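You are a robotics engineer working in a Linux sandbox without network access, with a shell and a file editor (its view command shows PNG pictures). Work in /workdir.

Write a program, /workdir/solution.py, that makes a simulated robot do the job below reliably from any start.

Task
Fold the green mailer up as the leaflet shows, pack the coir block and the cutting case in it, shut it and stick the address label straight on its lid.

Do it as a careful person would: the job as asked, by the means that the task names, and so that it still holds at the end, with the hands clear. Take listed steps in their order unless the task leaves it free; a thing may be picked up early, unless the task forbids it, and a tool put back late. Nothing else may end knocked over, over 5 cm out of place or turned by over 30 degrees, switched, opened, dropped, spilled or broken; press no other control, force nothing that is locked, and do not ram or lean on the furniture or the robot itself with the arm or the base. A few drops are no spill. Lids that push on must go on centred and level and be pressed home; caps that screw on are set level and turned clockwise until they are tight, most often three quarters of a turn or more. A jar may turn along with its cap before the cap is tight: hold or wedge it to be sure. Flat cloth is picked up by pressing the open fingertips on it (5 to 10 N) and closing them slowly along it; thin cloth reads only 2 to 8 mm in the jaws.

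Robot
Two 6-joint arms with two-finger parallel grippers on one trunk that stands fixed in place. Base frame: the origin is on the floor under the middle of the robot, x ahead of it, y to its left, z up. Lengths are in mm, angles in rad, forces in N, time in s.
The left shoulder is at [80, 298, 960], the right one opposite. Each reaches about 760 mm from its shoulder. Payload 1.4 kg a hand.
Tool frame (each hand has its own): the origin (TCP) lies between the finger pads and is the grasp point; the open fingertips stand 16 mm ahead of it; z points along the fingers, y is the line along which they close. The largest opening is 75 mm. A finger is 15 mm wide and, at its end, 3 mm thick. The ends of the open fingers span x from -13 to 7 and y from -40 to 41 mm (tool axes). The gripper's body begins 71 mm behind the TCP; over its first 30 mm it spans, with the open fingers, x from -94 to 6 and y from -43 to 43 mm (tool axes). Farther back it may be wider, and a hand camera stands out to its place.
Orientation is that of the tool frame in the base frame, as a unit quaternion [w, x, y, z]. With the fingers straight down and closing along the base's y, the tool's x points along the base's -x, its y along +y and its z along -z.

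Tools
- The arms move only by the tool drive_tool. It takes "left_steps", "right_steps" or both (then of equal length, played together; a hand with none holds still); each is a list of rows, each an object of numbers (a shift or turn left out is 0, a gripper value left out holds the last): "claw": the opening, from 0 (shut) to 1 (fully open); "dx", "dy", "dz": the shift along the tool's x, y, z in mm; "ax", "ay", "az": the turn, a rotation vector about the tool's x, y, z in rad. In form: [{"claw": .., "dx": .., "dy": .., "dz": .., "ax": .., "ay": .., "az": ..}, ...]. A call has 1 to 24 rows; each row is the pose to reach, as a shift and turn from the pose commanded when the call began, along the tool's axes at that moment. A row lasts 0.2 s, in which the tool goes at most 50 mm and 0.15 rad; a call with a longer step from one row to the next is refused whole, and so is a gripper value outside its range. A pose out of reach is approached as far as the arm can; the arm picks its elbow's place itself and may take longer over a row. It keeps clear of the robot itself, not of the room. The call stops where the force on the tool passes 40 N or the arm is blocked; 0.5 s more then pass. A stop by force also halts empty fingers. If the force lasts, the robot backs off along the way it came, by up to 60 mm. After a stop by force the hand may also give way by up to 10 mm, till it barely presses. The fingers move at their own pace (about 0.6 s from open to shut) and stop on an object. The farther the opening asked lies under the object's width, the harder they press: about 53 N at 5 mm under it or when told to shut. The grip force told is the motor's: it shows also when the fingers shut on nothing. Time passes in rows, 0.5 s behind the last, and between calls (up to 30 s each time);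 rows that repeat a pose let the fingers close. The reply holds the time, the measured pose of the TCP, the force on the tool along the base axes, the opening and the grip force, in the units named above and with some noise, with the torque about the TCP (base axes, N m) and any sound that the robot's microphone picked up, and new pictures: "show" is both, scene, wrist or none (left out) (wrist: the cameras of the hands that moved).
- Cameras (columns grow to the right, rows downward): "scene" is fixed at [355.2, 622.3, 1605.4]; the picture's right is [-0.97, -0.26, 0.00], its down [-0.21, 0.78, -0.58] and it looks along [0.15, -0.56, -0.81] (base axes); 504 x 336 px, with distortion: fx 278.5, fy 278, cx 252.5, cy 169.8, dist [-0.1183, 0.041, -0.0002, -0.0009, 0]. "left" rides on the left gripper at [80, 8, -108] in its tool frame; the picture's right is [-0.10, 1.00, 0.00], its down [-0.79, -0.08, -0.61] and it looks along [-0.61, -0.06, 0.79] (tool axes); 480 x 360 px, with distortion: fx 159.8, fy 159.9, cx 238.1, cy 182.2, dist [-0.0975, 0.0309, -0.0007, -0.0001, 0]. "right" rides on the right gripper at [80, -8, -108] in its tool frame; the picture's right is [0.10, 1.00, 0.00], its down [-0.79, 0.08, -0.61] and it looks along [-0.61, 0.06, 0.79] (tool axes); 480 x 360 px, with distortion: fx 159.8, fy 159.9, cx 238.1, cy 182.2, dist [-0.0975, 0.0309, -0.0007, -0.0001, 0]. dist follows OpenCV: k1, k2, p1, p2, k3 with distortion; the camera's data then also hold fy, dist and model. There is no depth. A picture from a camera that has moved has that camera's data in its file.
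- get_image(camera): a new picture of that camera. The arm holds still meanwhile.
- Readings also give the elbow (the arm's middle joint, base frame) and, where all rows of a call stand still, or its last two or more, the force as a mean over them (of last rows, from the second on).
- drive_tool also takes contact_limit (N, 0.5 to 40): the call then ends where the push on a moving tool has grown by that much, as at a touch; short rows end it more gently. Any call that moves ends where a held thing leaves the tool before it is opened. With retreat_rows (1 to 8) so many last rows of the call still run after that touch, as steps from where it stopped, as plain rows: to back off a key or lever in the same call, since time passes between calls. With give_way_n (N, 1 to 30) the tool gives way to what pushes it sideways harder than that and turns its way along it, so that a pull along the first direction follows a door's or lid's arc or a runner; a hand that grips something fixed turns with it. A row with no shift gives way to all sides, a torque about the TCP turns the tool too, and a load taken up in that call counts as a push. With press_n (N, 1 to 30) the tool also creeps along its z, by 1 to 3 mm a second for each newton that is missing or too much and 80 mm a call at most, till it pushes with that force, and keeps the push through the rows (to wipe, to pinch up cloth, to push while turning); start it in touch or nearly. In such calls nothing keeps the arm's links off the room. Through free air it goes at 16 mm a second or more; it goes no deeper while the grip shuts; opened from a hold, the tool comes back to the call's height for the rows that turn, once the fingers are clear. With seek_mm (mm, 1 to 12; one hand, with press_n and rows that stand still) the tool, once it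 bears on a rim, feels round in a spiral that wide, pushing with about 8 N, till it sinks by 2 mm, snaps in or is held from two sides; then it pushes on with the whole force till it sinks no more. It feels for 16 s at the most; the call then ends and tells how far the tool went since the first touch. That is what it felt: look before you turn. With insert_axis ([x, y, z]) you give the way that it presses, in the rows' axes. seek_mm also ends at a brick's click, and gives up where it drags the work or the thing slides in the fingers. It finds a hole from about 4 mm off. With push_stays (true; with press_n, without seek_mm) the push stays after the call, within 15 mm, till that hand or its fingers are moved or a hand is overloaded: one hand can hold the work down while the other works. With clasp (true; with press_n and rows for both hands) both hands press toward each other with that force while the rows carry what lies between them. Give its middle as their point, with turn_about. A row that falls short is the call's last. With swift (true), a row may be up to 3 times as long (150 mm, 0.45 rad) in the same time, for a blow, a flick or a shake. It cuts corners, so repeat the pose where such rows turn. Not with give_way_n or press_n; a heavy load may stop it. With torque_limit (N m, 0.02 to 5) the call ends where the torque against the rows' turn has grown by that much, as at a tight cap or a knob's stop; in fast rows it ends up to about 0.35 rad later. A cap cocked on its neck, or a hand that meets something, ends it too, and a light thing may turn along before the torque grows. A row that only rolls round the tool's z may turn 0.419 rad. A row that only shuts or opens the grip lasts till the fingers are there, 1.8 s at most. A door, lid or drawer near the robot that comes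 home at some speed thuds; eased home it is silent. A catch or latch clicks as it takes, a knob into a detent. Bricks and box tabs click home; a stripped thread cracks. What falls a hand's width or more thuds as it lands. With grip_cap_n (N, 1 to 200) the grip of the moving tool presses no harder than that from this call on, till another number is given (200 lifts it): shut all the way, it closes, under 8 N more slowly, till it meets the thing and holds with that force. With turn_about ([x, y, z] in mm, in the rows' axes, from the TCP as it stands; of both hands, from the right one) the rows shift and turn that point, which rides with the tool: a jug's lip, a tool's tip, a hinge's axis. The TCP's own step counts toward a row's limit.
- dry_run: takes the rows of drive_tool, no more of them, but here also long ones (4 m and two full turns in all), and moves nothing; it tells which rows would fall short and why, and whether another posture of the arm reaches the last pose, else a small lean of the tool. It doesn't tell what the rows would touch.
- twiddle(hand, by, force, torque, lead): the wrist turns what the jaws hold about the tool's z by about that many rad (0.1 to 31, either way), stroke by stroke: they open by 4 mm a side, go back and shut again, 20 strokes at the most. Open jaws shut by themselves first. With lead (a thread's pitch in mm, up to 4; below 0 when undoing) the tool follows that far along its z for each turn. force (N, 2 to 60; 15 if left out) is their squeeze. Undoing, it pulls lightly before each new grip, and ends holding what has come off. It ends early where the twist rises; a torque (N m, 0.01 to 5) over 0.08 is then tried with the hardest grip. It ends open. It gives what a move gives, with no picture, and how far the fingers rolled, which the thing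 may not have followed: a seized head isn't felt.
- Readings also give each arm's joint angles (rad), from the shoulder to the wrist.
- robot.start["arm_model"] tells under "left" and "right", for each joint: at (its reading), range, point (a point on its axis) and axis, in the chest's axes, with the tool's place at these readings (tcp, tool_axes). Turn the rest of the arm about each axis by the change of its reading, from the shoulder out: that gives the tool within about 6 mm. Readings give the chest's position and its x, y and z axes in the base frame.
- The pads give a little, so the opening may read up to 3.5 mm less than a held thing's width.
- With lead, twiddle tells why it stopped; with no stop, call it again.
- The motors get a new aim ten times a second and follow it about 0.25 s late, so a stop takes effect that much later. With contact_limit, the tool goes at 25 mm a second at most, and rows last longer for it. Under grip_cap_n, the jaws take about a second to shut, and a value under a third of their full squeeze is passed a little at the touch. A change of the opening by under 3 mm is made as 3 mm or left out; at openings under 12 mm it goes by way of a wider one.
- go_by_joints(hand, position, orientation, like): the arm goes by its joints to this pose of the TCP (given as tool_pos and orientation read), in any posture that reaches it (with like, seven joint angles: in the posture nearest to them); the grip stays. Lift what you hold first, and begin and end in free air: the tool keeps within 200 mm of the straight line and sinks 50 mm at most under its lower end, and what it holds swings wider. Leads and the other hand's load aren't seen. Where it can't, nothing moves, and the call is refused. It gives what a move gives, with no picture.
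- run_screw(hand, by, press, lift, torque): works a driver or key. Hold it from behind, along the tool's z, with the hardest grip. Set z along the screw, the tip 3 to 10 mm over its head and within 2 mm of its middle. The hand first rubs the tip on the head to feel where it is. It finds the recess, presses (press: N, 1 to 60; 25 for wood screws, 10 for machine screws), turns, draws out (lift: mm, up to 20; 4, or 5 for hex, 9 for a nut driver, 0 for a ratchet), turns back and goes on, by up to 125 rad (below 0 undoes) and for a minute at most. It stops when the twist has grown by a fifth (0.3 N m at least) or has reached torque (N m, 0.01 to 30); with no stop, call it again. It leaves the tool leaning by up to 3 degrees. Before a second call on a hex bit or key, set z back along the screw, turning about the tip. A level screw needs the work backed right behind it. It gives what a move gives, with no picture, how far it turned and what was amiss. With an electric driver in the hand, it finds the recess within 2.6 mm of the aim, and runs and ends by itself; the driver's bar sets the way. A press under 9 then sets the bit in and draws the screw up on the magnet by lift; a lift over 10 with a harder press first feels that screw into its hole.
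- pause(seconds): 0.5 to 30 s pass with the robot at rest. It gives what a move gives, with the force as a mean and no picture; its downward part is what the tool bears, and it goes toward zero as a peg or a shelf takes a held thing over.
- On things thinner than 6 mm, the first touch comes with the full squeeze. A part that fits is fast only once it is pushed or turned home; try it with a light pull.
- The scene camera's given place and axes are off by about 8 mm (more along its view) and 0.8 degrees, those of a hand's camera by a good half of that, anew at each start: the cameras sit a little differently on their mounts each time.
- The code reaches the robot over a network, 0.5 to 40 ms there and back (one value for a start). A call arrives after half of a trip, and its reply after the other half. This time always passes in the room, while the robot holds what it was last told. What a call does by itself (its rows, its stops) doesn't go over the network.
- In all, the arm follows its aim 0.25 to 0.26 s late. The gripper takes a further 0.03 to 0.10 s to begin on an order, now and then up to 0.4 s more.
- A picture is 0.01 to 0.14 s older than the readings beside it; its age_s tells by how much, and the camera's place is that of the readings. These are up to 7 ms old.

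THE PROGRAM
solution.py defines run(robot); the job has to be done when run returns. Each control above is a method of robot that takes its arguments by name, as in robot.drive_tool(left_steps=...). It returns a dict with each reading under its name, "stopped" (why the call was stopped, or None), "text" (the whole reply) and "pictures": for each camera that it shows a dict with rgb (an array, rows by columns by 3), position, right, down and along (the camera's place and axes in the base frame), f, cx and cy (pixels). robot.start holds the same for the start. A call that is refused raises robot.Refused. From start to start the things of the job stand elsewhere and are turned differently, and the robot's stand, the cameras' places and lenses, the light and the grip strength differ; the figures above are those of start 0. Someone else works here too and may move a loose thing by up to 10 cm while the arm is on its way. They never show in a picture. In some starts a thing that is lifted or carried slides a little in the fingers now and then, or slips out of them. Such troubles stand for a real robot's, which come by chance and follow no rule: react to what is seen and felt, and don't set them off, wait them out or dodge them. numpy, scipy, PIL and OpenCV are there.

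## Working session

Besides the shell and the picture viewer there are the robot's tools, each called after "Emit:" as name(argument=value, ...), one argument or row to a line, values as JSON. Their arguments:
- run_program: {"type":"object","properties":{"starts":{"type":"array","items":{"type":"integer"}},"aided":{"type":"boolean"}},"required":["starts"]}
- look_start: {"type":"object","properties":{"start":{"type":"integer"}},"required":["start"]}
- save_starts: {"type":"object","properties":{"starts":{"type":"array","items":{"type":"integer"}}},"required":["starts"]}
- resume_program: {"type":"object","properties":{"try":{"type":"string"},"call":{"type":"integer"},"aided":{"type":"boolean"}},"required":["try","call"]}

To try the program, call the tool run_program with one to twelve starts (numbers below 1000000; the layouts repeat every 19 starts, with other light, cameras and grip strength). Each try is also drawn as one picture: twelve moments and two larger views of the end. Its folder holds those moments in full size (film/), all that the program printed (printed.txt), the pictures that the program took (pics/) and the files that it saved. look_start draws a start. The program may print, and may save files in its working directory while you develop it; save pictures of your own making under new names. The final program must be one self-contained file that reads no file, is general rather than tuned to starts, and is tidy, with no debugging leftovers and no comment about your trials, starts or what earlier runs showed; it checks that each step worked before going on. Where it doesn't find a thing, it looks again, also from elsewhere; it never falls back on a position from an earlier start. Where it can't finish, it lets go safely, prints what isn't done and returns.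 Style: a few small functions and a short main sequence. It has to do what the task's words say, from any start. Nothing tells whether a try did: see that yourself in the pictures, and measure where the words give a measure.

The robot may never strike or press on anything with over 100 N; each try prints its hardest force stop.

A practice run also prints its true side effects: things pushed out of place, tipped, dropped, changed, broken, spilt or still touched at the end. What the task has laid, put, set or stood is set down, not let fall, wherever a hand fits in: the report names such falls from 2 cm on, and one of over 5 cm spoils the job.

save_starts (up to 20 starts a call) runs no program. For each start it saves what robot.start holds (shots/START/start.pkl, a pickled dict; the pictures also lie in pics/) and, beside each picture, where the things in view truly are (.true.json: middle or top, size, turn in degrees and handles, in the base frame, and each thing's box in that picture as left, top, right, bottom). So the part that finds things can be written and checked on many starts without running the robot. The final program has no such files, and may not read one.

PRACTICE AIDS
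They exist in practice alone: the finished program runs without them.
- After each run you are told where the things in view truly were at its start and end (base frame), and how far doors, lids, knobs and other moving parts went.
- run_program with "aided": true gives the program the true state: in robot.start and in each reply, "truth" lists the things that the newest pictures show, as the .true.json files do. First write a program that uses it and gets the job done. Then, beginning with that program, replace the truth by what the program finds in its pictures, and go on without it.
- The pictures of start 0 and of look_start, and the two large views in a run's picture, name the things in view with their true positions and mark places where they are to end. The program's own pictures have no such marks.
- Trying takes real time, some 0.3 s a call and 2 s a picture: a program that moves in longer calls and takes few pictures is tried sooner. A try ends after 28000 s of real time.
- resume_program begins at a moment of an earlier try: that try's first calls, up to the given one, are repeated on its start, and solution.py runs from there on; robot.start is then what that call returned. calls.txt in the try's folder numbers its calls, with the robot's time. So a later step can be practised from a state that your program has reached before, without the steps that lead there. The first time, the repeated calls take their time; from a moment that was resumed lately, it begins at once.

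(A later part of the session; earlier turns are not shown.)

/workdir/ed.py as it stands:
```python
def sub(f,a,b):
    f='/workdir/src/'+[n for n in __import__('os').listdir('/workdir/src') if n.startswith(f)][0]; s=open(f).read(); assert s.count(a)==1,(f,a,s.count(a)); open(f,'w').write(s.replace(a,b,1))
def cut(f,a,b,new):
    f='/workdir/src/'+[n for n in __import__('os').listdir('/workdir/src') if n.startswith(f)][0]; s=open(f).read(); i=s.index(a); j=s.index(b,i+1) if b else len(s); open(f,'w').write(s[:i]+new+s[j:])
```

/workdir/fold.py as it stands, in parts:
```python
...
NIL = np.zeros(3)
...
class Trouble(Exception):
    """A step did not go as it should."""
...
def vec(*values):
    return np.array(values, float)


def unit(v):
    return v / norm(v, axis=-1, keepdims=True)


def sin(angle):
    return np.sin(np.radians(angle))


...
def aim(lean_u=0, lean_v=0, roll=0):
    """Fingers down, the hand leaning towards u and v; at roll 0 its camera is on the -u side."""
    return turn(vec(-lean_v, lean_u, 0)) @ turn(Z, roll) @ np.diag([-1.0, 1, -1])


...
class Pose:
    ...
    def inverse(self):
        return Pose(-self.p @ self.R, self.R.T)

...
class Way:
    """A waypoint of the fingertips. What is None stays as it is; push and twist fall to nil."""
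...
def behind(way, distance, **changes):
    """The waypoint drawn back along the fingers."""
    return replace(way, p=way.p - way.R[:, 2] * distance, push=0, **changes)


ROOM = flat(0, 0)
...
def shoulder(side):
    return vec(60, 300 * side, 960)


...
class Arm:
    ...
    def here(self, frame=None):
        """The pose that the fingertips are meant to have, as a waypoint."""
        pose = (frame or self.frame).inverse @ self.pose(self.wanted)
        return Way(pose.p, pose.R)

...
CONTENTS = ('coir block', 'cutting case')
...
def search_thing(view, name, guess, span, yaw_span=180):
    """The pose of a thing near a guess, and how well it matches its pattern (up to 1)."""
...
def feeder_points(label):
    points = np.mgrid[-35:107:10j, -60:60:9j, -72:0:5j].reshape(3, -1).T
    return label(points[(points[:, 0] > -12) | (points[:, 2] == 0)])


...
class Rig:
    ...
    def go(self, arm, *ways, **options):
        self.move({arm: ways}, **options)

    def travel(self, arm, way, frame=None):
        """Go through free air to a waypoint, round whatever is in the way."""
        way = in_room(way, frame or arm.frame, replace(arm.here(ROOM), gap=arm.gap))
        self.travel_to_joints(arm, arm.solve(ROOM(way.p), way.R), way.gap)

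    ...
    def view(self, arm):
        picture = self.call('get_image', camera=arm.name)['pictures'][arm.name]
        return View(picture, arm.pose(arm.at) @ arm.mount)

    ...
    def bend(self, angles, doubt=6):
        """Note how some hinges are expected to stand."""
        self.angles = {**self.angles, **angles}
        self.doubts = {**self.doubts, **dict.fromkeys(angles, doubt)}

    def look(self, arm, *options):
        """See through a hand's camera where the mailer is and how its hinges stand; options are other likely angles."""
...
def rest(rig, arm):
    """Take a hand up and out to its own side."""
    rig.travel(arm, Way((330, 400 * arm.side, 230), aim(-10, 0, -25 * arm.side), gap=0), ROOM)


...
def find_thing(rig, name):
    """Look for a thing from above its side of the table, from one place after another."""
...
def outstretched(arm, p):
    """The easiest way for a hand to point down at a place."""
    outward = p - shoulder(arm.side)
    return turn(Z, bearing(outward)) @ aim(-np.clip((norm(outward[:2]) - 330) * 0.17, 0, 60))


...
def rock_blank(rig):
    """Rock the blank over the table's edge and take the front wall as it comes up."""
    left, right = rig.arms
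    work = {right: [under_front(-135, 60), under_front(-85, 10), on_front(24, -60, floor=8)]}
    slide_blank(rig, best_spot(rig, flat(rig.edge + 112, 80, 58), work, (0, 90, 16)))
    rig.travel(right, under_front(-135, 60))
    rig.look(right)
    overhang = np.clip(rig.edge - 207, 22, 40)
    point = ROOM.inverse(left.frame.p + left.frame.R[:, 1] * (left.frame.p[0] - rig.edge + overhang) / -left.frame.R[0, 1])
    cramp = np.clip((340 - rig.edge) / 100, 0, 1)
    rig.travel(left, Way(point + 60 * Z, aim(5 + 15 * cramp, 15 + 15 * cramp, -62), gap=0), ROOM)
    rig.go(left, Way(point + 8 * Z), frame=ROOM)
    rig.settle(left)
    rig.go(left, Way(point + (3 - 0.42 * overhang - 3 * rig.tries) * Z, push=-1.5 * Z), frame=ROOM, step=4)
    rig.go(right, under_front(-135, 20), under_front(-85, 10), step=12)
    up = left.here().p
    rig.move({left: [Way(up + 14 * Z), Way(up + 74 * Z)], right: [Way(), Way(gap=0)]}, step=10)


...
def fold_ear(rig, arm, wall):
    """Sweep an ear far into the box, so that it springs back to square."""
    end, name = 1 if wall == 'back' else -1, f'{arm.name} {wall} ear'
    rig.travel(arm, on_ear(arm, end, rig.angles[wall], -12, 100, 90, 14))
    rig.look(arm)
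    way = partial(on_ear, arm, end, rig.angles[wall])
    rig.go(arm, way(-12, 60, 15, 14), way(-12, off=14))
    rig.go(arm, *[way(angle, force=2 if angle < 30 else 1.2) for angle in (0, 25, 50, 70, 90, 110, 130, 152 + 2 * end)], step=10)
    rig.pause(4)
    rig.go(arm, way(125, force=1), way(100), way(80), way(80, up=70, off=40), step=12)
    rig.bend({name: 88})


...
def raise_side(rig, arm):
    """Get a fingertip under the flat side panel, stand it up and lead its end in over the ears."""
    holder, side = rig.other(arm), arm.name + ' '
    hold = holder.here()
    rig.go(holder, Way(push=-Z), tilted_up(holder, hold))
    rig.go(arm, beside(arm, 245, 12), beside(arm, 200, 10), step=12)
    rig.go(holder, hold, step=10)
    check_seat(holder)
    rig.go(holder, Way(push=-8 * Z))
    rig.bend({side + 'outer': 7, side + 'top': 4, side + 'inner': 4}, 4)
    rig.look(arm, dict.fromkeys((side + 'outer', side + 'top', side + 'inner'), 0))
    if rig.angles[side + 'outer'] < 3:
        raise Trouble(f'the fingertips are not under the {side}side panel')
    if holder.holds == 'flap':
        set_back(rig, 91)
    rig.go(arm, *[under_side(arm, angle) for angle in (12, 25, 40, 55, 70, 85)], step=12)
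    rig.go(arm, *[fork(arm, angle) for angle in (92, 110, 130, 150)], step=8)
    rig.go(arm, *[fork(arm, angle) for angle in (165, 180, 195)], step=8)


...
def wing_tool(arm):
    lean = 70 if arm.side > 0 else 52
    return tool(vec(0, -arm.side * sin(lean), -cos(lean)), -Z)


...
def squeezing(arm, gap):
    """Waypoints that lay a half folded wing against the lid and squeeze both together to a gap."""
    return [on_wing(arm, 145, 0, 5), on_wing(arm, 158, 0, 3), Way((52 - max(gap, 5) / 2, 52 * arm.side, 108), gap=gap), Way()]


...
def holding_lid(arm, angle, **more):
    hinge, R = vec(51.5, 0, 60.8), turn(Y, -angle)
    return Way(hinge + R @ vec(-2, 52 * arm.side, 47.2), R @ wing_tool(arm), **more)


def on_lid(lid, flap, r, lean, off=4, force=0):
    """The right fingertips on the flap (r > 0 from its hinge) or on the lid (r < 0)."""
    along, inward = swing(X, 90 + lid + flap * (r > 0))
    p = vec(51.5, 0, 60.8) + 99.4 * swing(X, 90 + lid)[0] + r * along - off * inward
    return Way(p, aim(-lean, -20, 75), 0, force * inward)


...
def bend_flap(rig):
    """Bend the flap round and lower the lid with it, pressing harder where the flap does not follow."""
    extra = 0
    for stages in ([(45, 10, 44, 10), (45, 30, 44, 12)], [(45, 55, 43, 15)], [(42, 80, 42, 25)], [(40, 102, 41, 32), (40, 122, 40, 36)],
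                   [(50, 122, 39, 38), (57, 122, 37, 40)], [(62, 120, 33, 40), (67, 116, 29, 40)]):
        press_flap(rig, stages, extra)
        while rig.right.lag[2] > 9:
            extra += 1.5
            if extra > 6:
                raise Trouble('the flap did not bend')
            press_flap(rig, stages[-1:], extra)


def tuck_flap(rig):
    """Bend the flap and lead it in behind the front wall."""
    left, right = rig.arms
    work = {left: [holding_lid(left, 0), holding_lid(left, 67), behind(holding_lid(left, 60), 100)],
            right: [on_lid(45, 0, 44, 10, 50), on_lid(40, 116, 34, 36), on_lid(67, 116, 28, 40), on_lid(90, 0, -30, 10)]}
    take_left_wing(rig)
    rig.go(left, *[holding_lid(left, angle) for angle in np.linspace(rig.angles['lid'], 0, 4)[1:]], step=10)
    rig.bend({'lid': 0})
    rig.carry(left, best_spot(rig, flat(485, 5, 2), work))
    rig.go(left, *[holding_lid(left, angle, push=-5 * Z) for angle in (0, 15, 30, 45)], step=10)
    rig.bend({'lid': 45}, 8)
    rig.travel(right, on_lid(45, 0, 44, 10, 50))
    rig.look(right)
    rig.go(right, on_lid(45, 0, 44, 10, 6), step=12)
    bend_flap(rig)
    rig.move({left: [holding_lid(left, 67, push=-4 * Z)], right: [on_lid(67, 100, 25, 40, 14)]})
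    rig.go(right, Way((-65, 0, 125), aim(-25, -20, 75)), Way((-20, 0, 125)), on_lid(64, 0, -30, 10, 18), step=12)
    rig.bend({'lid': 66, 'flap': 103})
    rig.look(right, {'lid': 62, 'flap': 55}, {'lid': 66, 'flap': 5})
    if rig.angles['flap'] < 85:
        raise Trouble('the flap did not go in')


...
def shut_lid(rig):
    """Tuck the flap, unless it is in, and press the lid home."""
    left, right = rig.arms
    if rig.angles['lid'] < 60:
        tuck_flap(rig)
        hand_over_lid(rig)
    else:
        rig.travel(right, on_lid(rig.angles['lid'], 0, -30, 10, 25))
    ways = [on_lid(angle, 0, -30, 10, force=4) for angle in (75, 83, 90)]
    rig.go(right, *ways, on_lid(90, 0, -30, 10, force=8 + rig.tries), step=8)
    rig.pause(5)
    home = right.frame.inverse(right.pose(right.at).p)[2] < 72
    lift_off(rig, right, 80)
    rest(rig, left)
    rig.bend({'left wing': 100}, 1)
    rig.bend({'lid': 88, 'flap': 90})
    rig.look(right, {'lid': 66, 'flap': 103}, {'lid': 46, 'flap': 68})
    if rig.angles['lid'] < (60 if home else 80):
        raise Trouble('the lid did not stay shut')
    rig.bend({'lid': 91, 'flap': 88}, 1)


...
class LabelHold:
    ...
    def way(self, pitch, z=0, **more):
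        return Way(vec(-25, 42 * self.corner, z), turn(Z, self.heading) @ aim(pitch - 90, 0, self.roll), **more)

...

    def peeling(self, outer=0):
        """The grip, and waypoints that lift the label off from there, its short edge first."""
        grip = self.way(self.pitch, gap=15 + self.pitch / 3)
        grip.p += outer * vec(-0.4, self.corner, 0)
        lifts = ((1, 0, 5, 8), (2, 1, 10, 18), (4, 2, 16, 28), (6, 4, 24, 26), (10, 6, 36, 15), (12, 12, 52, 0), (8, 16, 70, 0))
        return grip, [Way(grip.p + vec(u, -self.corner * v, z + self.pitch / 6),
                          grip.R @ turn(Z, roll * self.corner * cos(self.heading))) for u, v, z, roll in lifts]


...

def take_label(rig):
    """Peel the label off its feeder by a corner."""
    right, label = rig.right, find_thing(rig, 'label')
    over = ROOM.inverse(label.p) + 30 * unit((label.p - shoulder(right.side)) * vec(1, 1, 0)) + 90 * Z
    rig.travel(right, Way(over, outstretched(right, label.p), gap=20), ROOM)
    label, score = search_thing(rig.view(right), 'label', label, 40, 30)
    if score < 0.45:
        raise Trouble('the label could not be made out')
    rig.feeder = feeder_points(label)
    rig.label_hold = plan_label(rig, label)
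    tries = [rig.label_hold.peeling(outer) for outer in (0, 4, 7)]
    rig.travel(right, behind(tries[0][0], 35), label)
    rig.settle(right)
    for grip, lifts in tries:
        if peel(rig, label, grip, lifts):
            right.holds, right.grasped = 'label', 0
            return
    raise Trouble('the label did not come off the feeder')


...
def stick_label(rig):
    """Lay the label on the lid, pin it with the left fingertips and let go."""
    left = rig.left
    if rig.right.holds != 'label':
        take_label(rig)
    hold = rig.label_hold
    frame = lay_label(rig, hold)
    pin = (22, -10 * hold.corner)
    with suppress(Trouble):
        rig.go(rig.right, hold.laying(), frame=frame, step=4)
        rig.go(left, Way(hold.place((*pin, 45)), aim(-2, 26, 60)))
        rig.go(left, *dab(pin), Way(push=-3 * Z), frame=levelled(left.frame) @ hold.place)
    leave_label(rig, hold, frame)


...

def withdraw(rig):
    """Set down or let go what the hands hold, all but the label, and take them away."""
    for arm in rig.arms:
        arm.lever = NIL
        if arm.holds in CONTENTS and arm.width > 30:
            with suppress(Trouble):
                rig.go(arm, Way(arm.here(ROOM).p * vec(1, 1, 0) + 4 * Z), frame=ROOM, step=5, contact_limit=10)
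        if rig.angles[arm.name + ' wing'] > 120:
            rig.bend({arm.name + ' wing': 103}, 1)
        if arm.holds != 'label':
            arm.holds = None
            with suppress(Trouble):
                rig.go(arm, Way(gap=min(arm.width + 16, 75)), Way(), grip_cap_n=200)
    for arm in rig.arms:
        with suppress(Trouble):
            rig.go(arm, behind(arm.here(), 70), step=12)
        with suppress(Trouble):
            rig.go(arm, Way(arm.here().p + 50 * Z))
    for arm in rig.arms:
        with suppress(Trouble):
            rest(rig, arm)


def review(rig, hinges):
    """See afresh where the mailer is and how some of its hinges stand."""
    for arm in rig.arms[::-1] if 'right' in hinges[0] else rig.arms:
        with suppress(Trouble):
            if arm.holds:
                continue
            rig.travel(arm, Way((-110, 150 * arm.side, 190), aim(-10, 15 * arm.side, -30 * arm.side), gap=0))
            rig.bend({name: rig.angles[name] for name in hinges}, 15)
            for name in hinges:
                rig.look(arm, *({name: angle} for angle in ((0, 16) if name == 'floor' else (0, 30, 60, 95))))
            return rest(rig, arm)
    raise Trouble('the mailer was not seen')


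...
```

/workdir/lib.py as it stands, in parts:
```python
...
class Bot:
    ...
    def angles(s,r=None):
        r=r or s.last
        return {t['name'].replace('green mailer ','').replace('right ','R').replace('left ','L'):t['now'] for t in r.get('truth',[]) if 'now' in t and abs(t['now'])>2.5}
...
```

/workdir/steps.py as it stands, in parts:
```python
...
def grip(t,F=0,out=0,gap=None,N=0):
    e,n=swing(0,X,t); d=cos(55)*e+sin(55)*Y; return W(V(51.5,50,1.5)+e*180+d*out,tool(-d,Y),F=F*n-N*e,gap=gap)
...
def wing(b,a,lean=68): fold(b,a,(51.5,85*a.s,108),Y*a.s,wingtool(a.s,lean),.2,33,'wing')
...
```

```bash
cd /workdir && sed -n '/TROUBLE the mailer was not seen/,$p' runs/102_start28/log.txt | sed -E 's/(front|back|Lfear|Lbear|Rfear|Rbear|Louter|Router|Ltop|Rtop|Linner|Rinner):[0-9]+(\/[0-9?]+)? ?//g' | cut -c1-170 | head -40; for s in 27 29 31; do echo == $s; grep -E -B7 -A3 "TROUBLE|40 N|force" runs/102_start$s/log.txt | sed -E 's/(front|back|Lfear|Lbear|Rfear|Rbear|Router|Rtop|Rinner):[0-9]+(\/[0-9?]+)? ?//g' | cut -c1-180 | head -24; done
```

```text
TROUBLE the mailer was not seen shut_lid:1787 tuck_flap:1761 look:730
361 withdraw l [17 52 93] d [-3 -2  2] 
362 withdraw r [-15   0 198] d [0 5 1] 
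363 withdraw l [  0 118 110] d [-2  2 -3] 
364 withdraw l [  0 118 160] d [-1  2  0] 
365 withdraw r [-26 -24 262] d [ 0 -1 -1] 
366 withdraw r [-26 -24 312] d [14  8 27] 
367 !! stopped in row 12 (left hand): the held thing left the tool; the commanded pose is now the measured one left_tool_pos [469.1, 286.5, 907.4] left_contact_force [0.5
   searched 0.09 10 -> 0.86 133
   options 0.16/20 0.08/10 0.15/17 0.09/11 0.09/10
374 LOOK review l 0.86/133 [502 133  -2] 44.9 tilt [ 0.9 -0.4] err [4.5 3. ] 0.3 lid:27/27 flap:119/22 Lwing:103/103 Rwing:93/90
   options 0.74/113 0.67/85 0.73/106 0.72/104 0.73/111
375 LOOK review l 0.74/113 [501 133  -2] 44.8 tilt [ 0.9 -0.4] err [4.1 3. ] 0.2 lid:27/27 flap:119/22 Lwing:103/103 Rwing:93/90
379 LOOK press_wings_in l 0.96/111 [500 134   1] 44.7 tilt [ 0.  -0.4] err [3.1 3.6] 0.1 lid:27/27 flap:122/22 Lwing:103/103 Rwing:93/90
   searched 0.66 61 -> 0.86 109
382 LOOK press_wings_in r 0.86/109 [510 152  12] 47.6 tilt [ 0.2 -1.3] err [13.2 21.2] 3.0 lid:17/? flap:120/? Lwing:103/103 Rwing:93/90
TROUBLE the right arm cannot reach [613.  64. 864.] shut_lid:1787 tuck_flap:1754 take_left_wing:1665 press_wings_in:1653 move:668 solve:246
383 withdraw l [ -2 139 115] d [-4  0 -4] 
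384 withdraw r [ -20 -143  117] d [ -8   5 -23] 
385 withdraw l [-10 205 137] d [1 1 2] 
386 withdraw l [-10 205 187] d [1 0 1] 
387 withdraw r [ -58 -189  153] d [-12   5 -35] 
388 withdraw r [ -58 -189  203] d [ 1 -2 15] 
   options 0.90/126 0.91/127 0.91/127 0.91/128 0.90/85
393 LOOK review l 0.91/128 [501 134  -2] 44.2 tilt [ 0.5 -0.5] err [4.1 3.6] -0.4 lid:24/27 flap:120/22 Lwing:103/103 Rwing:93/?
   options 0.91/129 0.85/125 0.88/125 0.80/124 0.91/127
394 LOOK review l 0.91/129 [501 134  -2] 44.0 tilt [ 0.5 -0.5] err [4.1 3.6] -0.6 lid:23/27 flap:122/22 Lwing:103/103 Rwing:93/?
397 LOOK press_wings_in l 0.92/109 [500 134   0] 44.3 tilt [ 0.2 -0.4] err [2.6 4.1] -0.3 lid:28/27 flap:119/22 Lwing:103/103 Rwing:93/90
   searched 0.57 55 -> 0.87 106
400 LOOK press_wings_in r 0.87/106 [506 155  12] 48.3 tilt [ 0.  -1.4] err [ 9.4 24.4] 3.7 lid:16/? flap:118/? Lwing:103/103 Rwing:93/90
TROUBLE the right arm cannot reach [610.  63. 864.] shut_lid:1787 tuck_flap:1754 take_left_wing:1665 press_wings_in:1653 move:668 solve:246
401 withdraw l [  6 135 117] d [-3  1 -4] 
402 withdraw r [ -23 -147  116] d [-1  3 -6] 
403 withdraw l [  1 201 139] d [1 2 1] 
404 withdraw l [  1 201 189] d [ 1  2 -1] 
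405 withdraw r [ -61 -193  153] d [-4  2 -8] 
406 withdraw r [ -61 -193  203] d [ -9   3 -30] 
   options 0.89/125 0.89/126 0.89/125 0.89/125 0.89/84
411 LOOK review l 0.89/126 [501 134  -2] 43.9 tilt [ 0.5 -0.6] err [4.2 3.3] -0.6 lid:23/27 flap:120/22 Lwing:103/103 Rwing:93/?
   options 0.91/128 0.83/123 0.84/123 0.79/123 0.88/124
== 27
218 LOOK roll_side l 0.96/193 [432  80   1] -5.6 tilt [-0.3 -0.3] err [0.9 6.5] 0.7 lid:-3/-1 
219 raise_side r [ -5 -96  39] d [-2 -2 -3] w 8.7 
220 raise_side l [ -5 200  10] d [-2 -2 -2] 
221 raise_side r [ -5 -92  30] d [-3 -2 -3] w 8.7 
222 raise_side r [ -5 -92  30] d [-6 -4 -6] w 8.7 
   options 0.88/173 0.89/172
223 LOOK raise_side l 0.89/172 [432  78   2] -6.2 tilt [-0.2 -0.2] err [-0.5  5.4] 0.2 Louter:3/10 Ltop:0/6 Linner:0/5 
TROUBLE the fingertips are not under the left side panel fold_left_side:1515 fold_side:1460 roll_side:1396 raise_side:1374
224 withdraw l [ -8 202   9] d [ 0 -2  1] 
225 withdraw r [ -5 -92  30] d [-4 -7 -4] 
226 withdraw l [-43 246  50] d [-1  2 -1] 
== 29
200 raise_side r [ 26 -88  55] d [-10   6 -11] 
   options 0.88/134 0.62/109
201 LOOK roll_side r 0.88/134 [407 127   3] 24.1 tilt [-0.1  0.1] err [ 3.6 -3.7] -0.6 lid:4/4 Lfear:-10/? 
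202 roll_side r [ 26 -88  31] d [-5  7  0] 
203 lock_side r [ 26 -90  22] d [0 8 5] 
204 lock_side r [ 26 -92  30] d [ 0  6 -1] w 15.0 
205 lock_side r [ 26 -90  22] d [1 7 5] 
206 !! stopped in row 3 (right hand): the held thing left the tool; the commanded pose is now the measured one left_tool_pos [423.8, 207.7, 929.2] left_contact_force [-0.7, 0.2, 0.
207 lock_side r [ 26 -92  34] d [-1 -1 -5] w 8.6 
208 lock_side r [ 26 -92  34] d [-2 -1 -5] w 8.6 
209 lock_side r [ 26 -92  11] d [-2 -1 15] w 8.6 
210 lock_side r [ 26 -92  11] d [-2 -2 14] w 8.6 
211 lock_side r [ 26 -92  11] d [-3 -2 13] w 8.6 
212 lock_side r [ 26 -92  11] d [-3 -2 12] w 8.6 
213 !! heard: click stopped in row 3 (right hand): the force on the tool passed its limit at 40 N (the readings are from after the stop); the commanded pose is now the measured one
214 lock_side r [ 20 -92  25] d [-7 -6 -9] 
215 fold_side r [ -5 -92  30] d [-4 -4 -6] 
216 pinch r [ -5 -92  30] d [-3 -2 -4] w 8.6 
--
241 LOOK roll_side l 0.92/191 [421  77  -3] -6.5 tilt [-0.  -0.3] err [-1.3  0.7] -0.2 lid:-6/-3 
242 raise_side r [ -5 -96  39] d [-2 -6 -3] w 8.6 
243 raise_side l [ -5 200  10] d [-2 -2 -1] 
244 raise_side r [ -5 -92  30] d [-3 -6 -2] w 8.6 
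245 raise_side r [ -5 -92  30] d [-6 -8 -7] w 8.7 
== 31
59 THING coir block [400. 398.] -117 0.77 err [-3.4  8.2] 0.7
72 THING cutting case [594. 374.] 128 0.55 err [-22.8  22.4] -0.2
74 THING cutting case [653. 331.] -49 0.51 err [ 35.8 -21.4] 2.7
76 THING cutting case [627. 367.] 129 0.62 err [10.4 15.2] 1.3
78 THING cutting case [700. 376.] -34 0.18 err [83.4 23.8] 17.7
80 THING cutting case [687. 414.] 60 0.33 err [70.  61.6] 21.9
82 THING cutting case [622. 361.] 132 0.71 err [4.6 8.6] 4.3
TROUBLE the cutting case could not be made out clear_table:1039 park:1016 hover:969
83 withdraw l [ -78 -273  230] d [-1  0  0] 
84 withdraw r [251 369 230] d [ 2  1 -1] 
85 withdraw l [ -51 -278  294] d [ 1  1 -1] 
```

```bash
cd /workdir && grep -n -A14 -E "^def (rest|let_go|pinch|outstretched)\(" src/*.py | grep -v '^--' | cut -d- -f3- | cut -c1-170 | head -64; grep -h -B1 "TROUBLE the fingertips are not under" runs/*/log.txt | grep LOOK | sed -E 's/(front|back|Lfear|Lbear|Rfear|Rbear|lid):-?[0-9]+(\/[-0-9?]+)? ?//g' | cut -c1-170; echo; for r in runs/09[1-8]_start* runs/102*; do x=$(grep -E "THING label \[|LabelHold|peel r" $r/log.txt | sed -n '3,6p' | sed -E 's/.*THING label.*err/err/; s/.*peel r \[[^]]*\]//; s/ *LabelHold//; s/corner=|heading=|roll=|pitch=|flip=//g' | tr '\n' ' '); [ -n "$x" ] && echo "${r#runs/} $x $(grep -c 'label was not seen' $r/log.txt)"; done
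```

```text
src/5_calibrate.py:3:def rest(rig, arm):
    """Take a hand up and out to its own side."""
    rig.travel(arm, Way((330, 400 * arm.side, 230), aim(-10, 0, -25 * arm.side), gap=0), ROOM)


def viewpoints(rig, arm, count=9):
    """Widely different postures from which the hand's camera sees the blank."""
    sight = unit(rig.random.normal(0, 0.6, (3000, 3)) * vec(1, 1, 0) - Z)
    cameras = tool(sight, rig.random.normal(size=sight.shape)) @ turn(X, -12)
    eyes = arm.frame(30 * X) - sight * rig.random.uniform(230, 340, (len(sight), 1))
    q = arm.joints(eyes + cameras @ arm.mount.inverse.p, cameras @ arm.mount.inverse.R)
    q = q[arm.reaches(q, 10)]
    q = q[clearance(arm.spheres(q), cKDTree(rig.obstacles(arm))).min(1) > 55]
    chosen = [arm.wanted]
    while len(chosen) <= count:
src/7_walls.py:24:def pinch(rig, arm, part, thickness=2.3):
    rig.go(arm, Way(gap=0), Way(), grip_cap_n=200)
    if abs(arm.width - thickness) > 1 + thickness / 5:
        raise Trouble(f'the {part} is not in the {arm.name} hand')
    arm.holds, arm.grasped = part, arm.width


src/7_walls.py:31:def let_go(rig, arm, gap=40, distance=70):
    rig.go(arm, Way(gap=gap), Way(), behind(arm.here(), distance))
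    arm.holds = None


MIDDLE = Pose(32 * X, np.eye(3))
FAR_PAIRS = [((0, 150), (0, -150)), ((-80, 115), (80, -115)), ((80, 115), (-80, -115)),
             ((-80, 115), (160, -105)), ((160, 105), (-80, -115)), ((232, 0), (-85, 0))]


src/7_walls.py:41:def outstretched(arm, p):
    """The easiest way for a hand to point down at a place."""
    outward = p - shoulder(arm.side)
    return turn(Z, bearing(outward)) @ aim(-np.clip((norm(outward[:2]) - 330) * 0.17, 0, 60))


def plan_stroke(rig, start, goal):
    """How far towards a goal two fingertips far apart can take the blank: its end pose and their tracks."""
    def plan(pair, share):
        frames = [part_way(start @ MIDDLE, goal @ MIDDLE, t) @ MIDDLE.inverse for t in np.linspace(0, share, 7)]
        tracks = {arm: np.array([frame((*point, 3)) for frame in frames]) for arm, point in zip(rig.arms, pair)}
        spare = [min(ease(rig, arm, Way(NIL, outstretched(arm, track[3])), *[Pose(p, np.eye(3)) for p in track[::3]]),
                     track[:, 0].min() - rig.edge - 15) for arm, track in tracks.items()]
        apart = (tracks[rig.left] - tracks[rig.right])[:, 1].min()
        return min(*spare, (apart - 120) / 5, 8) + 6 * share + apart / 300, frames[-1], tracks
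223 LOOK raise_side l 0.89/172 [432  78   2] -6.2 tilt [-0.2 -0.2] err [-0.5  5.4] 0.2 Louter:3/10 Ltop:0/6 Linner:0/5 Router:90/90 Rtop:90/90 Rinner:90/90
246 LOOK raise_side l 0.92/173 [425  74  -2] -7.0 tilt [ 0.3 -0.1] err [-2.6 -0. ] -0.1 Louter:3/9 Ltop:0/5 Linner:0/5 Router:90/90 Rtop:90/86 Rinner:90/94

091_start0 err [ 1.6 -3.4] 0.8 (-1, -15, 90, 30, 0)  d [ 0 -2 -1]   d [ 2 -3  4]   0
091_start10 err [ 0.8 -4.2] 0.8 (1, -30, 90, 15, 0)  d [2 0 0]   d [2 0 5]   0
091_start11 err [3. 1.] 0.4 (1, -30, 90, 38, 0)  d [2 0 2]   d [ 7 -1 11]   0
091_start12 err [5.4 3.4] -1.2 (-1, -15, 90, 15, 0)  d [ 1 -2  0]   d [ 2 -2  1]   0
091_start13 err [-0.2 -6.4] 1.4 (-1, -15, 90, 15, 0)  d [ 1 -2  2]   d [ 1 -1  1]   0
091_start16 err [ 2. -2.] -0.4 (1, -15, 90, 30, 0)  d [3 0 5]   d [ 3 -1  7]   0
091_start18 err [ 0.6 -4.4] 0.8 (1, -30, 90, 15, 0)  d [-1 -2  1]   d [ 0 -3  5]   0
093_start10 (-1, 45, -90, 15, 0)  d [0 3 1]   d [-1  5  4]   d [1 2 2]   0
098_start20 err [ 3.6 -1.4] 1.1 (-1, -15, 90, 30, 0)  d [-2 -3 -2]   d [-1 -4  4]   0
098_start22 err [ 2. -5.] -0.6 (1, -30, 90, 22, 0)  d [4 1 2]   d [5 1 6]   0
098_start23 err [1. 2.] 0.0 (-1, 90, -90, 22, 0)  d [-1  1  0]   d [-4  2 12]   0
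098_start28 err [1.  2.4] 0.4 (1, -15, 90, 45, 0)  d [-4 -2 -2]   d [-2 -6 11]   1
098_start30 err [3.4 1. ] -0.2 (1, -15, 90, 38, 0)  d [3 1 2]   d [6 0 7]   0
098_start34 err [-3.4 -1. ] -1.6 (1, -30, 90, 38, 0)  d [ 0  0 -1]   d [-1 -4 13]   0
098_start36 err [ 1.4 -6. ] -0.8 (1, -15, 90, 30, 0)  d [ 2 -1  2]   d [ 4 -1  9]   0
102_start20 err [ 3.6 -1. ] 1.5 (-1, -15, 90, 30, 0)  d [-2 -3  0]   d [ 0 -4  4]   0
102_start21 err [-1.4  1.4] 0.2 (-1, 90, -90, 45, 0)  d [ 3 -2 -1]   d [ 2 -3  1]   5
102_start24 err [ 0.4 -1. ] -0.4 (-1, 60, -90, 22, 0)  d [0 2 0]   d [ 0  4 10]   0
102_start25 err [ 3.  -1.6] 1.4 (1, -15, 90, 15, 0)  d [ 2 -1  2]   d [3 0 2]   5
102_start26 err [-0.6 -2.8] 0.8 (1, -15, 90, 30, 0)  d [3 0 2]   d [ 5 -1  7]   0
102_start27 err [2.4 0.8] 0.2 (1, -15, 90, 38, 0)  d [ 0 -1 -1]   d [ 1 -3  9]   0
102_start29 err [-1.4 -4.8] -1.8 (-1, 45, -90, 15, 0)  d [0 3 0]   d [-1  4  4]   0
102_start31 err [3. 4.] -2.6 (1, -30, 90, 15, 0)  d [ 0 -2  0]   d [-1 -2  5]   0
102_start33 err [-0.6 -1.2] -1.4 (-1, 60, -90, 15, 0)  d [0 1 0]   d [ 0  2 10]   0
```

```bash
cd /workdir && python -c "
import cv2,numpy as np
f=lambda r,i,c: cv2.resize(cv2.imread(f'runs/{r}/c{i}_{c}.jpg'),None,fx=1.05,fy=1.05)
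cv2.imwrite('tmp/c.png',np.vstack([np.hstack([f('102_start25',361,'right'),f('102_start25',363,'right'),f('102_start25',375,'left')]),np.hstack([f('102_start21',345,'right'),f('102_start21',347,'right'),f('102_start21',361,'left')])]))"; ./b 'show=("peel",), resume="102_start25/stick_label", hack="""
def lay_label(rig, hold): raise RuntimeError("stop")
"""'
```

```text
(no output)
```

View /workdir/tmp/c.png

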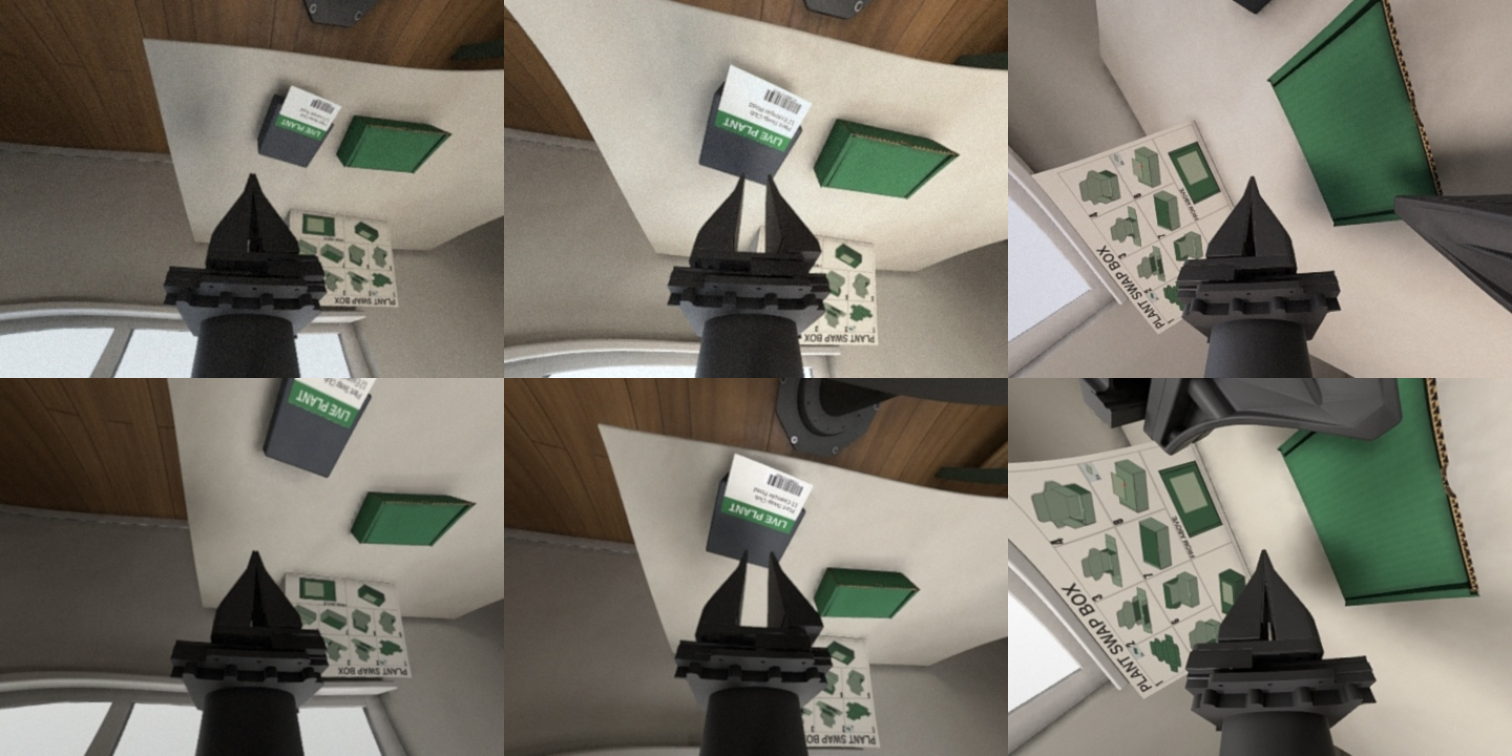

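Emit:
resume_program(
  try="102_start25",
  call=359,
  aided=true,
)

```text
start 25: the program ran to its end; ended at 762 s after 11 calls; force stops 0; side effects: none; picture: runs/103_start25/film.png
truly, at the start (base frame, mm): green mailer middle [459.0, 78.0, 736.0], turned -75.0 degrees; coir block middle [420.0, 384.0, 743.0], turned 107.0 degrees; green mailer inside top [463.0, 79.0, 738.0], turned -75.0 degrees; cutting case middle [588.0, 373.0, 743.0], turned -63.0 degrees; address label middle [423.0, -266.0, 810.0], turned -103.0 degrees; green mailer right front ear middle [412.0, -54.0, 736.0], turned to -0.0 degrees (shut 90.0, open 0.0); green mailer left inner wall middle [409.0, 261.0, 736.0], turned to -0.0 degrees (shut 90.0, open 0.0); green mailer left wall top middle [417.0, 231.0, 736.0], turned to -0.0 degrees (shut 90.0, open 0.0); green mailer left front ear middle [352.0, 168.0, 736.0], turned to -0.0 degrees (shut 90.0, open 0.0); green mailer left outer wall middle [426.0, 199.0, 736.0], turned to -0.0 degrees (shut 90.0, open 0.0); green mailer front wall middle [381.0, 57.0, 736.0], turned to 0.0 degrees (shut 90.0, open 0.0); green mailer right outer wall middle [492.0, -43.0, 736.0], turned to -0.0 degrees (shut 90.0, open 0.0); green mailer right wall top middle [501.0, -75.0, 736.0], turned to -0.0 degrees (shut 90.0, open 0.0); green mailer right inner wall middle [509.0, -106.0, 736.0], turned to -0.0 degrees (shut 90.0, open 0.0); label feeder middle [470.0, -277.0, 772.0], turned -103.0 degrees; green mailer left back ear middle [505.0, 210.0, 736.0], turned to 0.0 degrees (shut 90.0, open 0.0)
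truly, at the end (base frame, mm): green mailer middle [483.0, -37.0, 736.0], turned -90.0 degrees; coir block middle [482.0, -46.0, 746.0], turned 90.0 degrees; green mailer inside top [487.0, -37.0, 738.0], turned -90.0 degrees; cutting case middle [483.0, -45.0, 763.0], turned -83.0 degrees; address label middle [423.0, -266.0, 810.0], turned -103.0 degrees; label feeder middle [470.0, -277.0, 772.0], turned -103.0 degrees; green mailer right wall top middle [483.0, -130.0, 796.0], turned to 88.8 degrees (shut 90.0, open 0.0); green mailer right front ear middle [454.0, -130.0, 765.0], turned to 89.4 degrees (shut 90.0, open 0.0); green mailer right outer wall middle [483.0, -133.0, 766.0], turned to 89.5 degrees (shut 90.0, open 0.0); green mailer right inner wall middle [483.0, -126.0, 767.0], turned to 90.5 degrees (shut 90.0, open 0.0); green mailer right back ear middle [511.0, -130.0, 764.0], turned to 89.5 degrees (shut 90.0, open 0.0); green mailer front wall middle [431.0, -37.0, 766.0], turned to 89.2 degrees (shut 90.0, open 0.0); green mailer lid middle [483.0, -37.0, 793.0], turned to 91.4 degrees (shut 90.0, open 0.0); green mailer tuck flap middle [434.0, -37.0, 765.0], turned to 88.2 degrees (shut 90.0, open 0.0); green mailer back wall middle [534.0, -37.0, 766.0], turned to 91.3 degrees (shut 90.0, open 0.0); green mailer left lid wing middle [484.0, 43.0, 772.0], turned to 103.3 degrees (shut 90.0, open 0.0)
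truly, parts that move: green mailer right front ear turns from 90 (shut) to 0 (open) degrees: -0 at the start, -30.7 to 150.6 on the way, 89.4 at the end; green mailer left inner wall turns from 90 (shut) to 0 (open) degrees: -0 at the start, -3.7 to 110.4 on the way, 93 at the end; green mailer left wall top turns from 90 (shut) to 0 (open) degrees: -0 at the start, -3.8 to 99.2 on the way, 86.3 at the end; green mailer left front ear turns from 90 (shut) to 0 (open) degrees: -0 at the start, -30.7 to 154.5 on the way, 89.4 at the end; green mailer left outer wall turns from 90 (shut) to 0 (open) degrees: -0 at the start, -4.8 to 90.4 on the way, 89.5 at the end; green mailer front wall turns from 90 (shut) to 0 (open) degrees: 0 at the start, 0 to 149.4 on the way, 89.2 at the end; green mailer right outer wall turns from 90 (shut) to 0 (open) degrees: -0 at the start, -0.9 to 90.4 on the way, 89.5 at the end; green mailer right wall top turns from 90 (shut) to 0 (open) degrees: -0 at the start, -0 to 98.7 on the way, 88.8 at the end
FAILED stick_label RuntimeError('stop')
```

```bash
cd /workdir && cut -c1-150 runs/103_start25/log.txt; python -c "
import cv2,numpy as np,glob
F=sorted(glob.glob('runs/103_start25/c*_right.jpg'))[2:]; print(F)
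cv2.imwrite('tmp/c.png',np.hstack([cv2.resize(cv2.imread(f)[60:260,150:330],None,fx=2.3,fy=2.3,interpolation=cv2.INTER_CUBIC) for f in F]))"
```

```text
resume 102_start25/stick_label
===== stick_label call 359 1053s
361 THING label [ 423. -270.] -14 0.75 err [ 0. -4.] -0.6
363 THING label [ 426. -267.] -12 0.7 err [ 3.  -0.6] 1.0
   LabelHold(corner=1, heading=-15, roll=90, pitch=15, flip=0)
367 peel r [ -77 -185   75] d [ 0 -1  2] |  coir[-1 -9 11] cutt[ 0 -8 28] Rwing:92 front:89 flap:88 lid:91 back:91 @[483 -37] 0.0
368 peel r [ -77 -185   75] d [ 0 -1  0] |  coir[-1 -9 11] cutt[ 0 -8 28] Rwing:92 front:89 flap:88 lid:91 back:91 @[483 -37] 0.0
369 peel r [ -68 -193  114] d [3 1 1] |  coir[-1 -9 11] cutt[ 0 -8 28] Rwing:92 front:89 flap:88 lid:91 back:91 @[483 -37] 0.0
370 peel r [ -72 -202  148] d [0 1 0] |  coir[-1 -9 11] cutt[ 0 -8 28] Rwing:92 front:89 lid:91 flap:88 back:91 @[483 -37] 0.0
FAILED RuntimeError('stop') attempt:2043 stick_label:1950 lay_label:2
end 370 1077s
['runs/103_start25/c367_right.jpg', 'runs/103_start25/c368_right.jpg', 'runs/103_start25/c369_right.jpg', 'runs/103_start25/c370_right.jpg']
```

View /workdir/tmp/c.png

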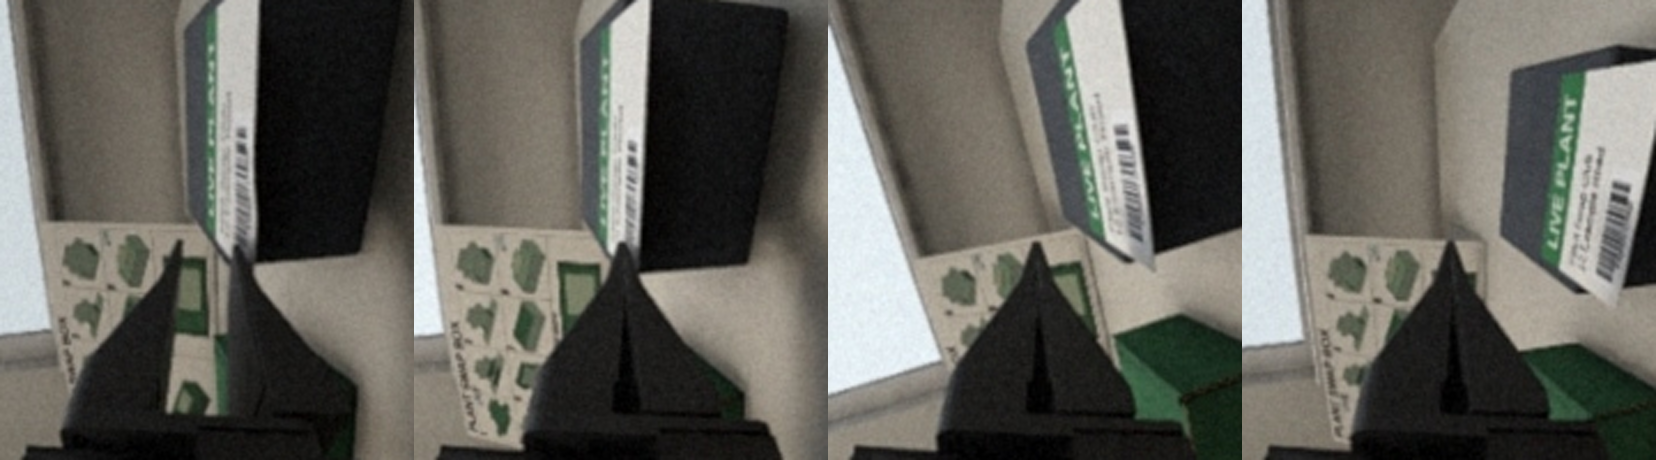

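```bash
cd /workdir && cat > tmp/e2.py <<'EOF'
from ed import *
sub('8q', "Way(vec(-25, 42 * self.corner, z)", "Way(vec(-25, (42 - 3 * sin(self.heading) ** 2) * self.corner, z)")
sub('8q', "def peeling(self, outer=0):", "def peeling(self, outer=0, deeper=0):")
sub('8q', '''gap=15 + self.pitch / 3)
        grip.p += outer * vec(-0.4, self.corner, 0)''', '''gap=30 + self.pitch / 6)
        grip.p += outer * vec(-0.4, self.corner, 0) + deeper * (grip.R[:, 2] - Z)''')
cut('8q', 'def take_label(rig):', '    rig.feeder = feeder_points(label)\n    rig.label_hold', '''def label_on_feeder(rig, height):
    """The label's pose as the right hand sees it from a height above its last place, or None."""
    right, label = rig.right, rig.things['label']
    over = ROOM.inverse(label.p) + 30 * unit((label.p - shoulder(right.side)) * vec(1, 1, 0)) + height * Z
    rig.travel(right, Way(over, outstretched(right, label.p)), ROOM)
    label, score = search_thing(rig.view(right), 'label', label, 40, 30)
    return label if score > 0.45 else None


def take_label(rig):
    """Peel the label off its feeder by a corner."""
    right = rig.right
    right.holds = None
    find_thing(rig, 'label')
    label = label_on_feeder(rig, 90)
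    if label is None:
        raise Trouble('the label could not be made out')
''')
sub('8q', "rig.label_hold.peeling(outer) for", "rig.label_hold.peeling(outer, 2 * (rig.tries % 3)) for")
sub('8q', "    if rig.right.holds != 'label':\n        take_label", "    if rig.right.holds != 'label' or label_on_feeder(rig, 170):\n        take_label")
sub('8p', "lean = 70 if arm.side > 0 else 52", "lean = 77 if arm.side > 0 else 52")
sub('8p', "52 * arm.side, 108), gap=gap)", "54 * arm.side, 108), gap=gap)")
sub('8p', "vec(-2, 52 * arm.side, 47.2)", "vec(-2, 54 * arm.side, 47.2)")
sub('8p', ", {'lid': 66, 'flap': 5})", ")")
sub('8p', '''    rig.look(right)
    rig.go(right, on_lid(45, 0, 44, 10, 6), step=12)''', '''    rig.look(right, *({'flap': angle} for angle in (0, 35, 75)))
    rig.go(right, on_lid(45, 0, 44, 10, 6), step=12)''')
sub('8p', "if extra > 6:", "if extra > 4.5:")
sub('8p', "    if rig.angles['lid'] < 60:\n        tuck_flap", "    if left.holds or rig.angles['lid'] < 60:\n        tuck_flap")
sub('8_', '''    rig.look(arm, dict.fromkeys((side + 'outer', side + 'top', side + 'inner'), 0))
    if rig.angles[side + 'outer'] < 3:
        raise Trouble(f'the fingertips are not under the {side}side panel')
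''', '''    rig.look(arm)
''')
sub('5', '''def rest(rig, arm):''', '''def rest(rig, arm, gap=0):''')
sub('5', "aim(-10, 0, -25 * arm.side), gap=0), ROOM)", "aim(-10, 0, -25 * arm.side), gap), ROOM)")
cut('9', 'def withdraw(rig):', 'def review(rig, hinges):', '''def release(rig, arm):
    """Set down or let go what a hand holds, unless it is the label."""
    if arm.holds in CONTENTS and arm.width > 30:
        with suppress(Trouble):
            rig.go(arm, Way(arm.here(ROOM).p * vec(1, 1, 0) + 4 * Z), frame=ROOM, step=5, contact_limit=10)
    if rig.angles[arm.name + ' wing'] > 120:
        rig.bend({arm.name + ' wing': 103}, 1)
    if arm.holds != 'label':
        gap, arm.holds = min(arm.width + (36 if arm.holds == 'lid' else 16), 75), None
        with suppress(Trouble):
            rig.go(arm, Way(gap=gap), Way(), grip_cap_n=200)


def withdraw(rig):
    """Free the hands and take them away; at first the left keeps the lid with its wing."""
    left = rig.left
    keeps = left.holds == 'lid' and left.width > 4 and rig.tries < 2
    arms = [rig.right] if keeps else rig.arms
    for arm in arms:
        arm.lever = NIL
        release(rig, arm)
    for arm in arms:
        with suppress(Trouble):
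            rig.go(arm, behind(arm.here(), 70), step=12)
        with suppress(Trouble):
            rig.go(arm, Way(arm.here().p + 50 * Z))
    for arm in arms:
        with suppress(Trouble):
            rest(rig, arm, arm.gap)


''')
EOF
PYTHONPATH=. python tmp/e2.py; ./b ''; (./sim.py 0,1,2,3,4,5 turn_for_shutting > tmp/s1.txt 2>&1 &  ./sim.py 6,7,8,9,10,11 turn_for_shutting > tmp/s2.txt 2>&1 & ./sim.py 12,13,14,15,16,17,18 turn_for_shutting > tmp/s3.txt 2>&1; wait); sleep 8; cat tmp/s[123].txt | sort | cut -c1-170 | head -70; python -c "
import cv2,numpy as np
f=lambda r,i,c: cv2.resize(cv2.imread(f'runs/{r}/c{i:03d}_{c}.jpg'),None,fx=1.05,fy=1.05)
cv2.imwrite('tmp/c.png',np.vstack([np.hstack([f('102_start31',i,'left') for i in I]) for I in ((72,74,76),(78,80,82))]))"
```

```text
lift_off:1061<smooth_label:1969 lslack 16:3j2
lift_off:1061<smooth_label:1969 lslack 4:3j2
peel:1862<take_label:1895 rfix 12:11fin+ 14:11tip- 15:9tip+ 17:11fin+ 18:11fin+
peel:1862<take_label:1895 rfix 1:9tip+ 2:3tip- 3:4fin- 5:4tip-
peel:1862<take_label:1895 rfix 7:10tip+ 8:9fin+ 9:9tip+ 10:11tip+ 11:11fin-
peel:1863<take_label:1895 rfix 0:1tip+ 1:0tip+ 2:-1tip- 3:-0tip- 4:1tip+ 5:-2tip-
peel:1863<take_label:1895 rfix 12:-1tip+ 13:-1tip+ 14:-1tip- 15:1tip+ 16:-0tip+ 17:0tip+ 18:0tip+
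peel:1863<take_label:1895 rfix 6:-1tip+ 7:1tip+ 8:1tip+ 9:0tip+ 10:0tip+ 11:-1tip-
peel:1864<take_label:1895 rfix 0:4tip+ 1:6tip+ 2:3tip- 3:2tip- 4:5tip+ 5:3tip-
peel:1864<take_label:1895 rfix 12:2tip+ 13:3tip+ 14:2tip- 15:5tip- 16:3tip+ 17:3tip+ 18:3tip+
peel:1864<take_label:1895 rfix 6:3tip+ 7:5tip+ 8:4tip+ 9:6tip+ 10:3tip+ 11:2tip-
smooth_label:1974<<module>:77 lslack 0:1j2 4:1j2 5:1j2
smooth_label:1974<<module>:77 lslack 12:1j2 14:1j2 16:1j2 17:2j2
smooth_label:1974<<module>:77 lslack 6:1j2 7:1j2 8:1j2 9:1j2 10:1j2
stick_label:1961<<module>:77 lslack 10:2j2
stick_label:1961<<module>:77 lslack 12:1j2 14:1j2 16:1j2
stick_label:1961<<module>:77 lslack 4:1j2
travel:678<find_thing:928 rslack 0:2j3 1:2j3 2:2j3 4:2j3
travel:678<find_thing:928 rslack 12:2j3 13:2j3 14:2j3 16:2j3 17:2j3
travel:678<find_thing:928 rslack 7:2j3 9:2j3 10:2j3 11:2j3
travel:678<lay_label:1918 gap 18:21
travel:678<lay_label:1918 gap 1:18
travel:678<lay_label:1918 gap 6:22 8:22 9:18 10:21
travel:678<smooth_label:1970 lslack 12:1j2 14:2j3 16:1j2
travel:678<smooth_label:1970 lslack 4:1j2
```

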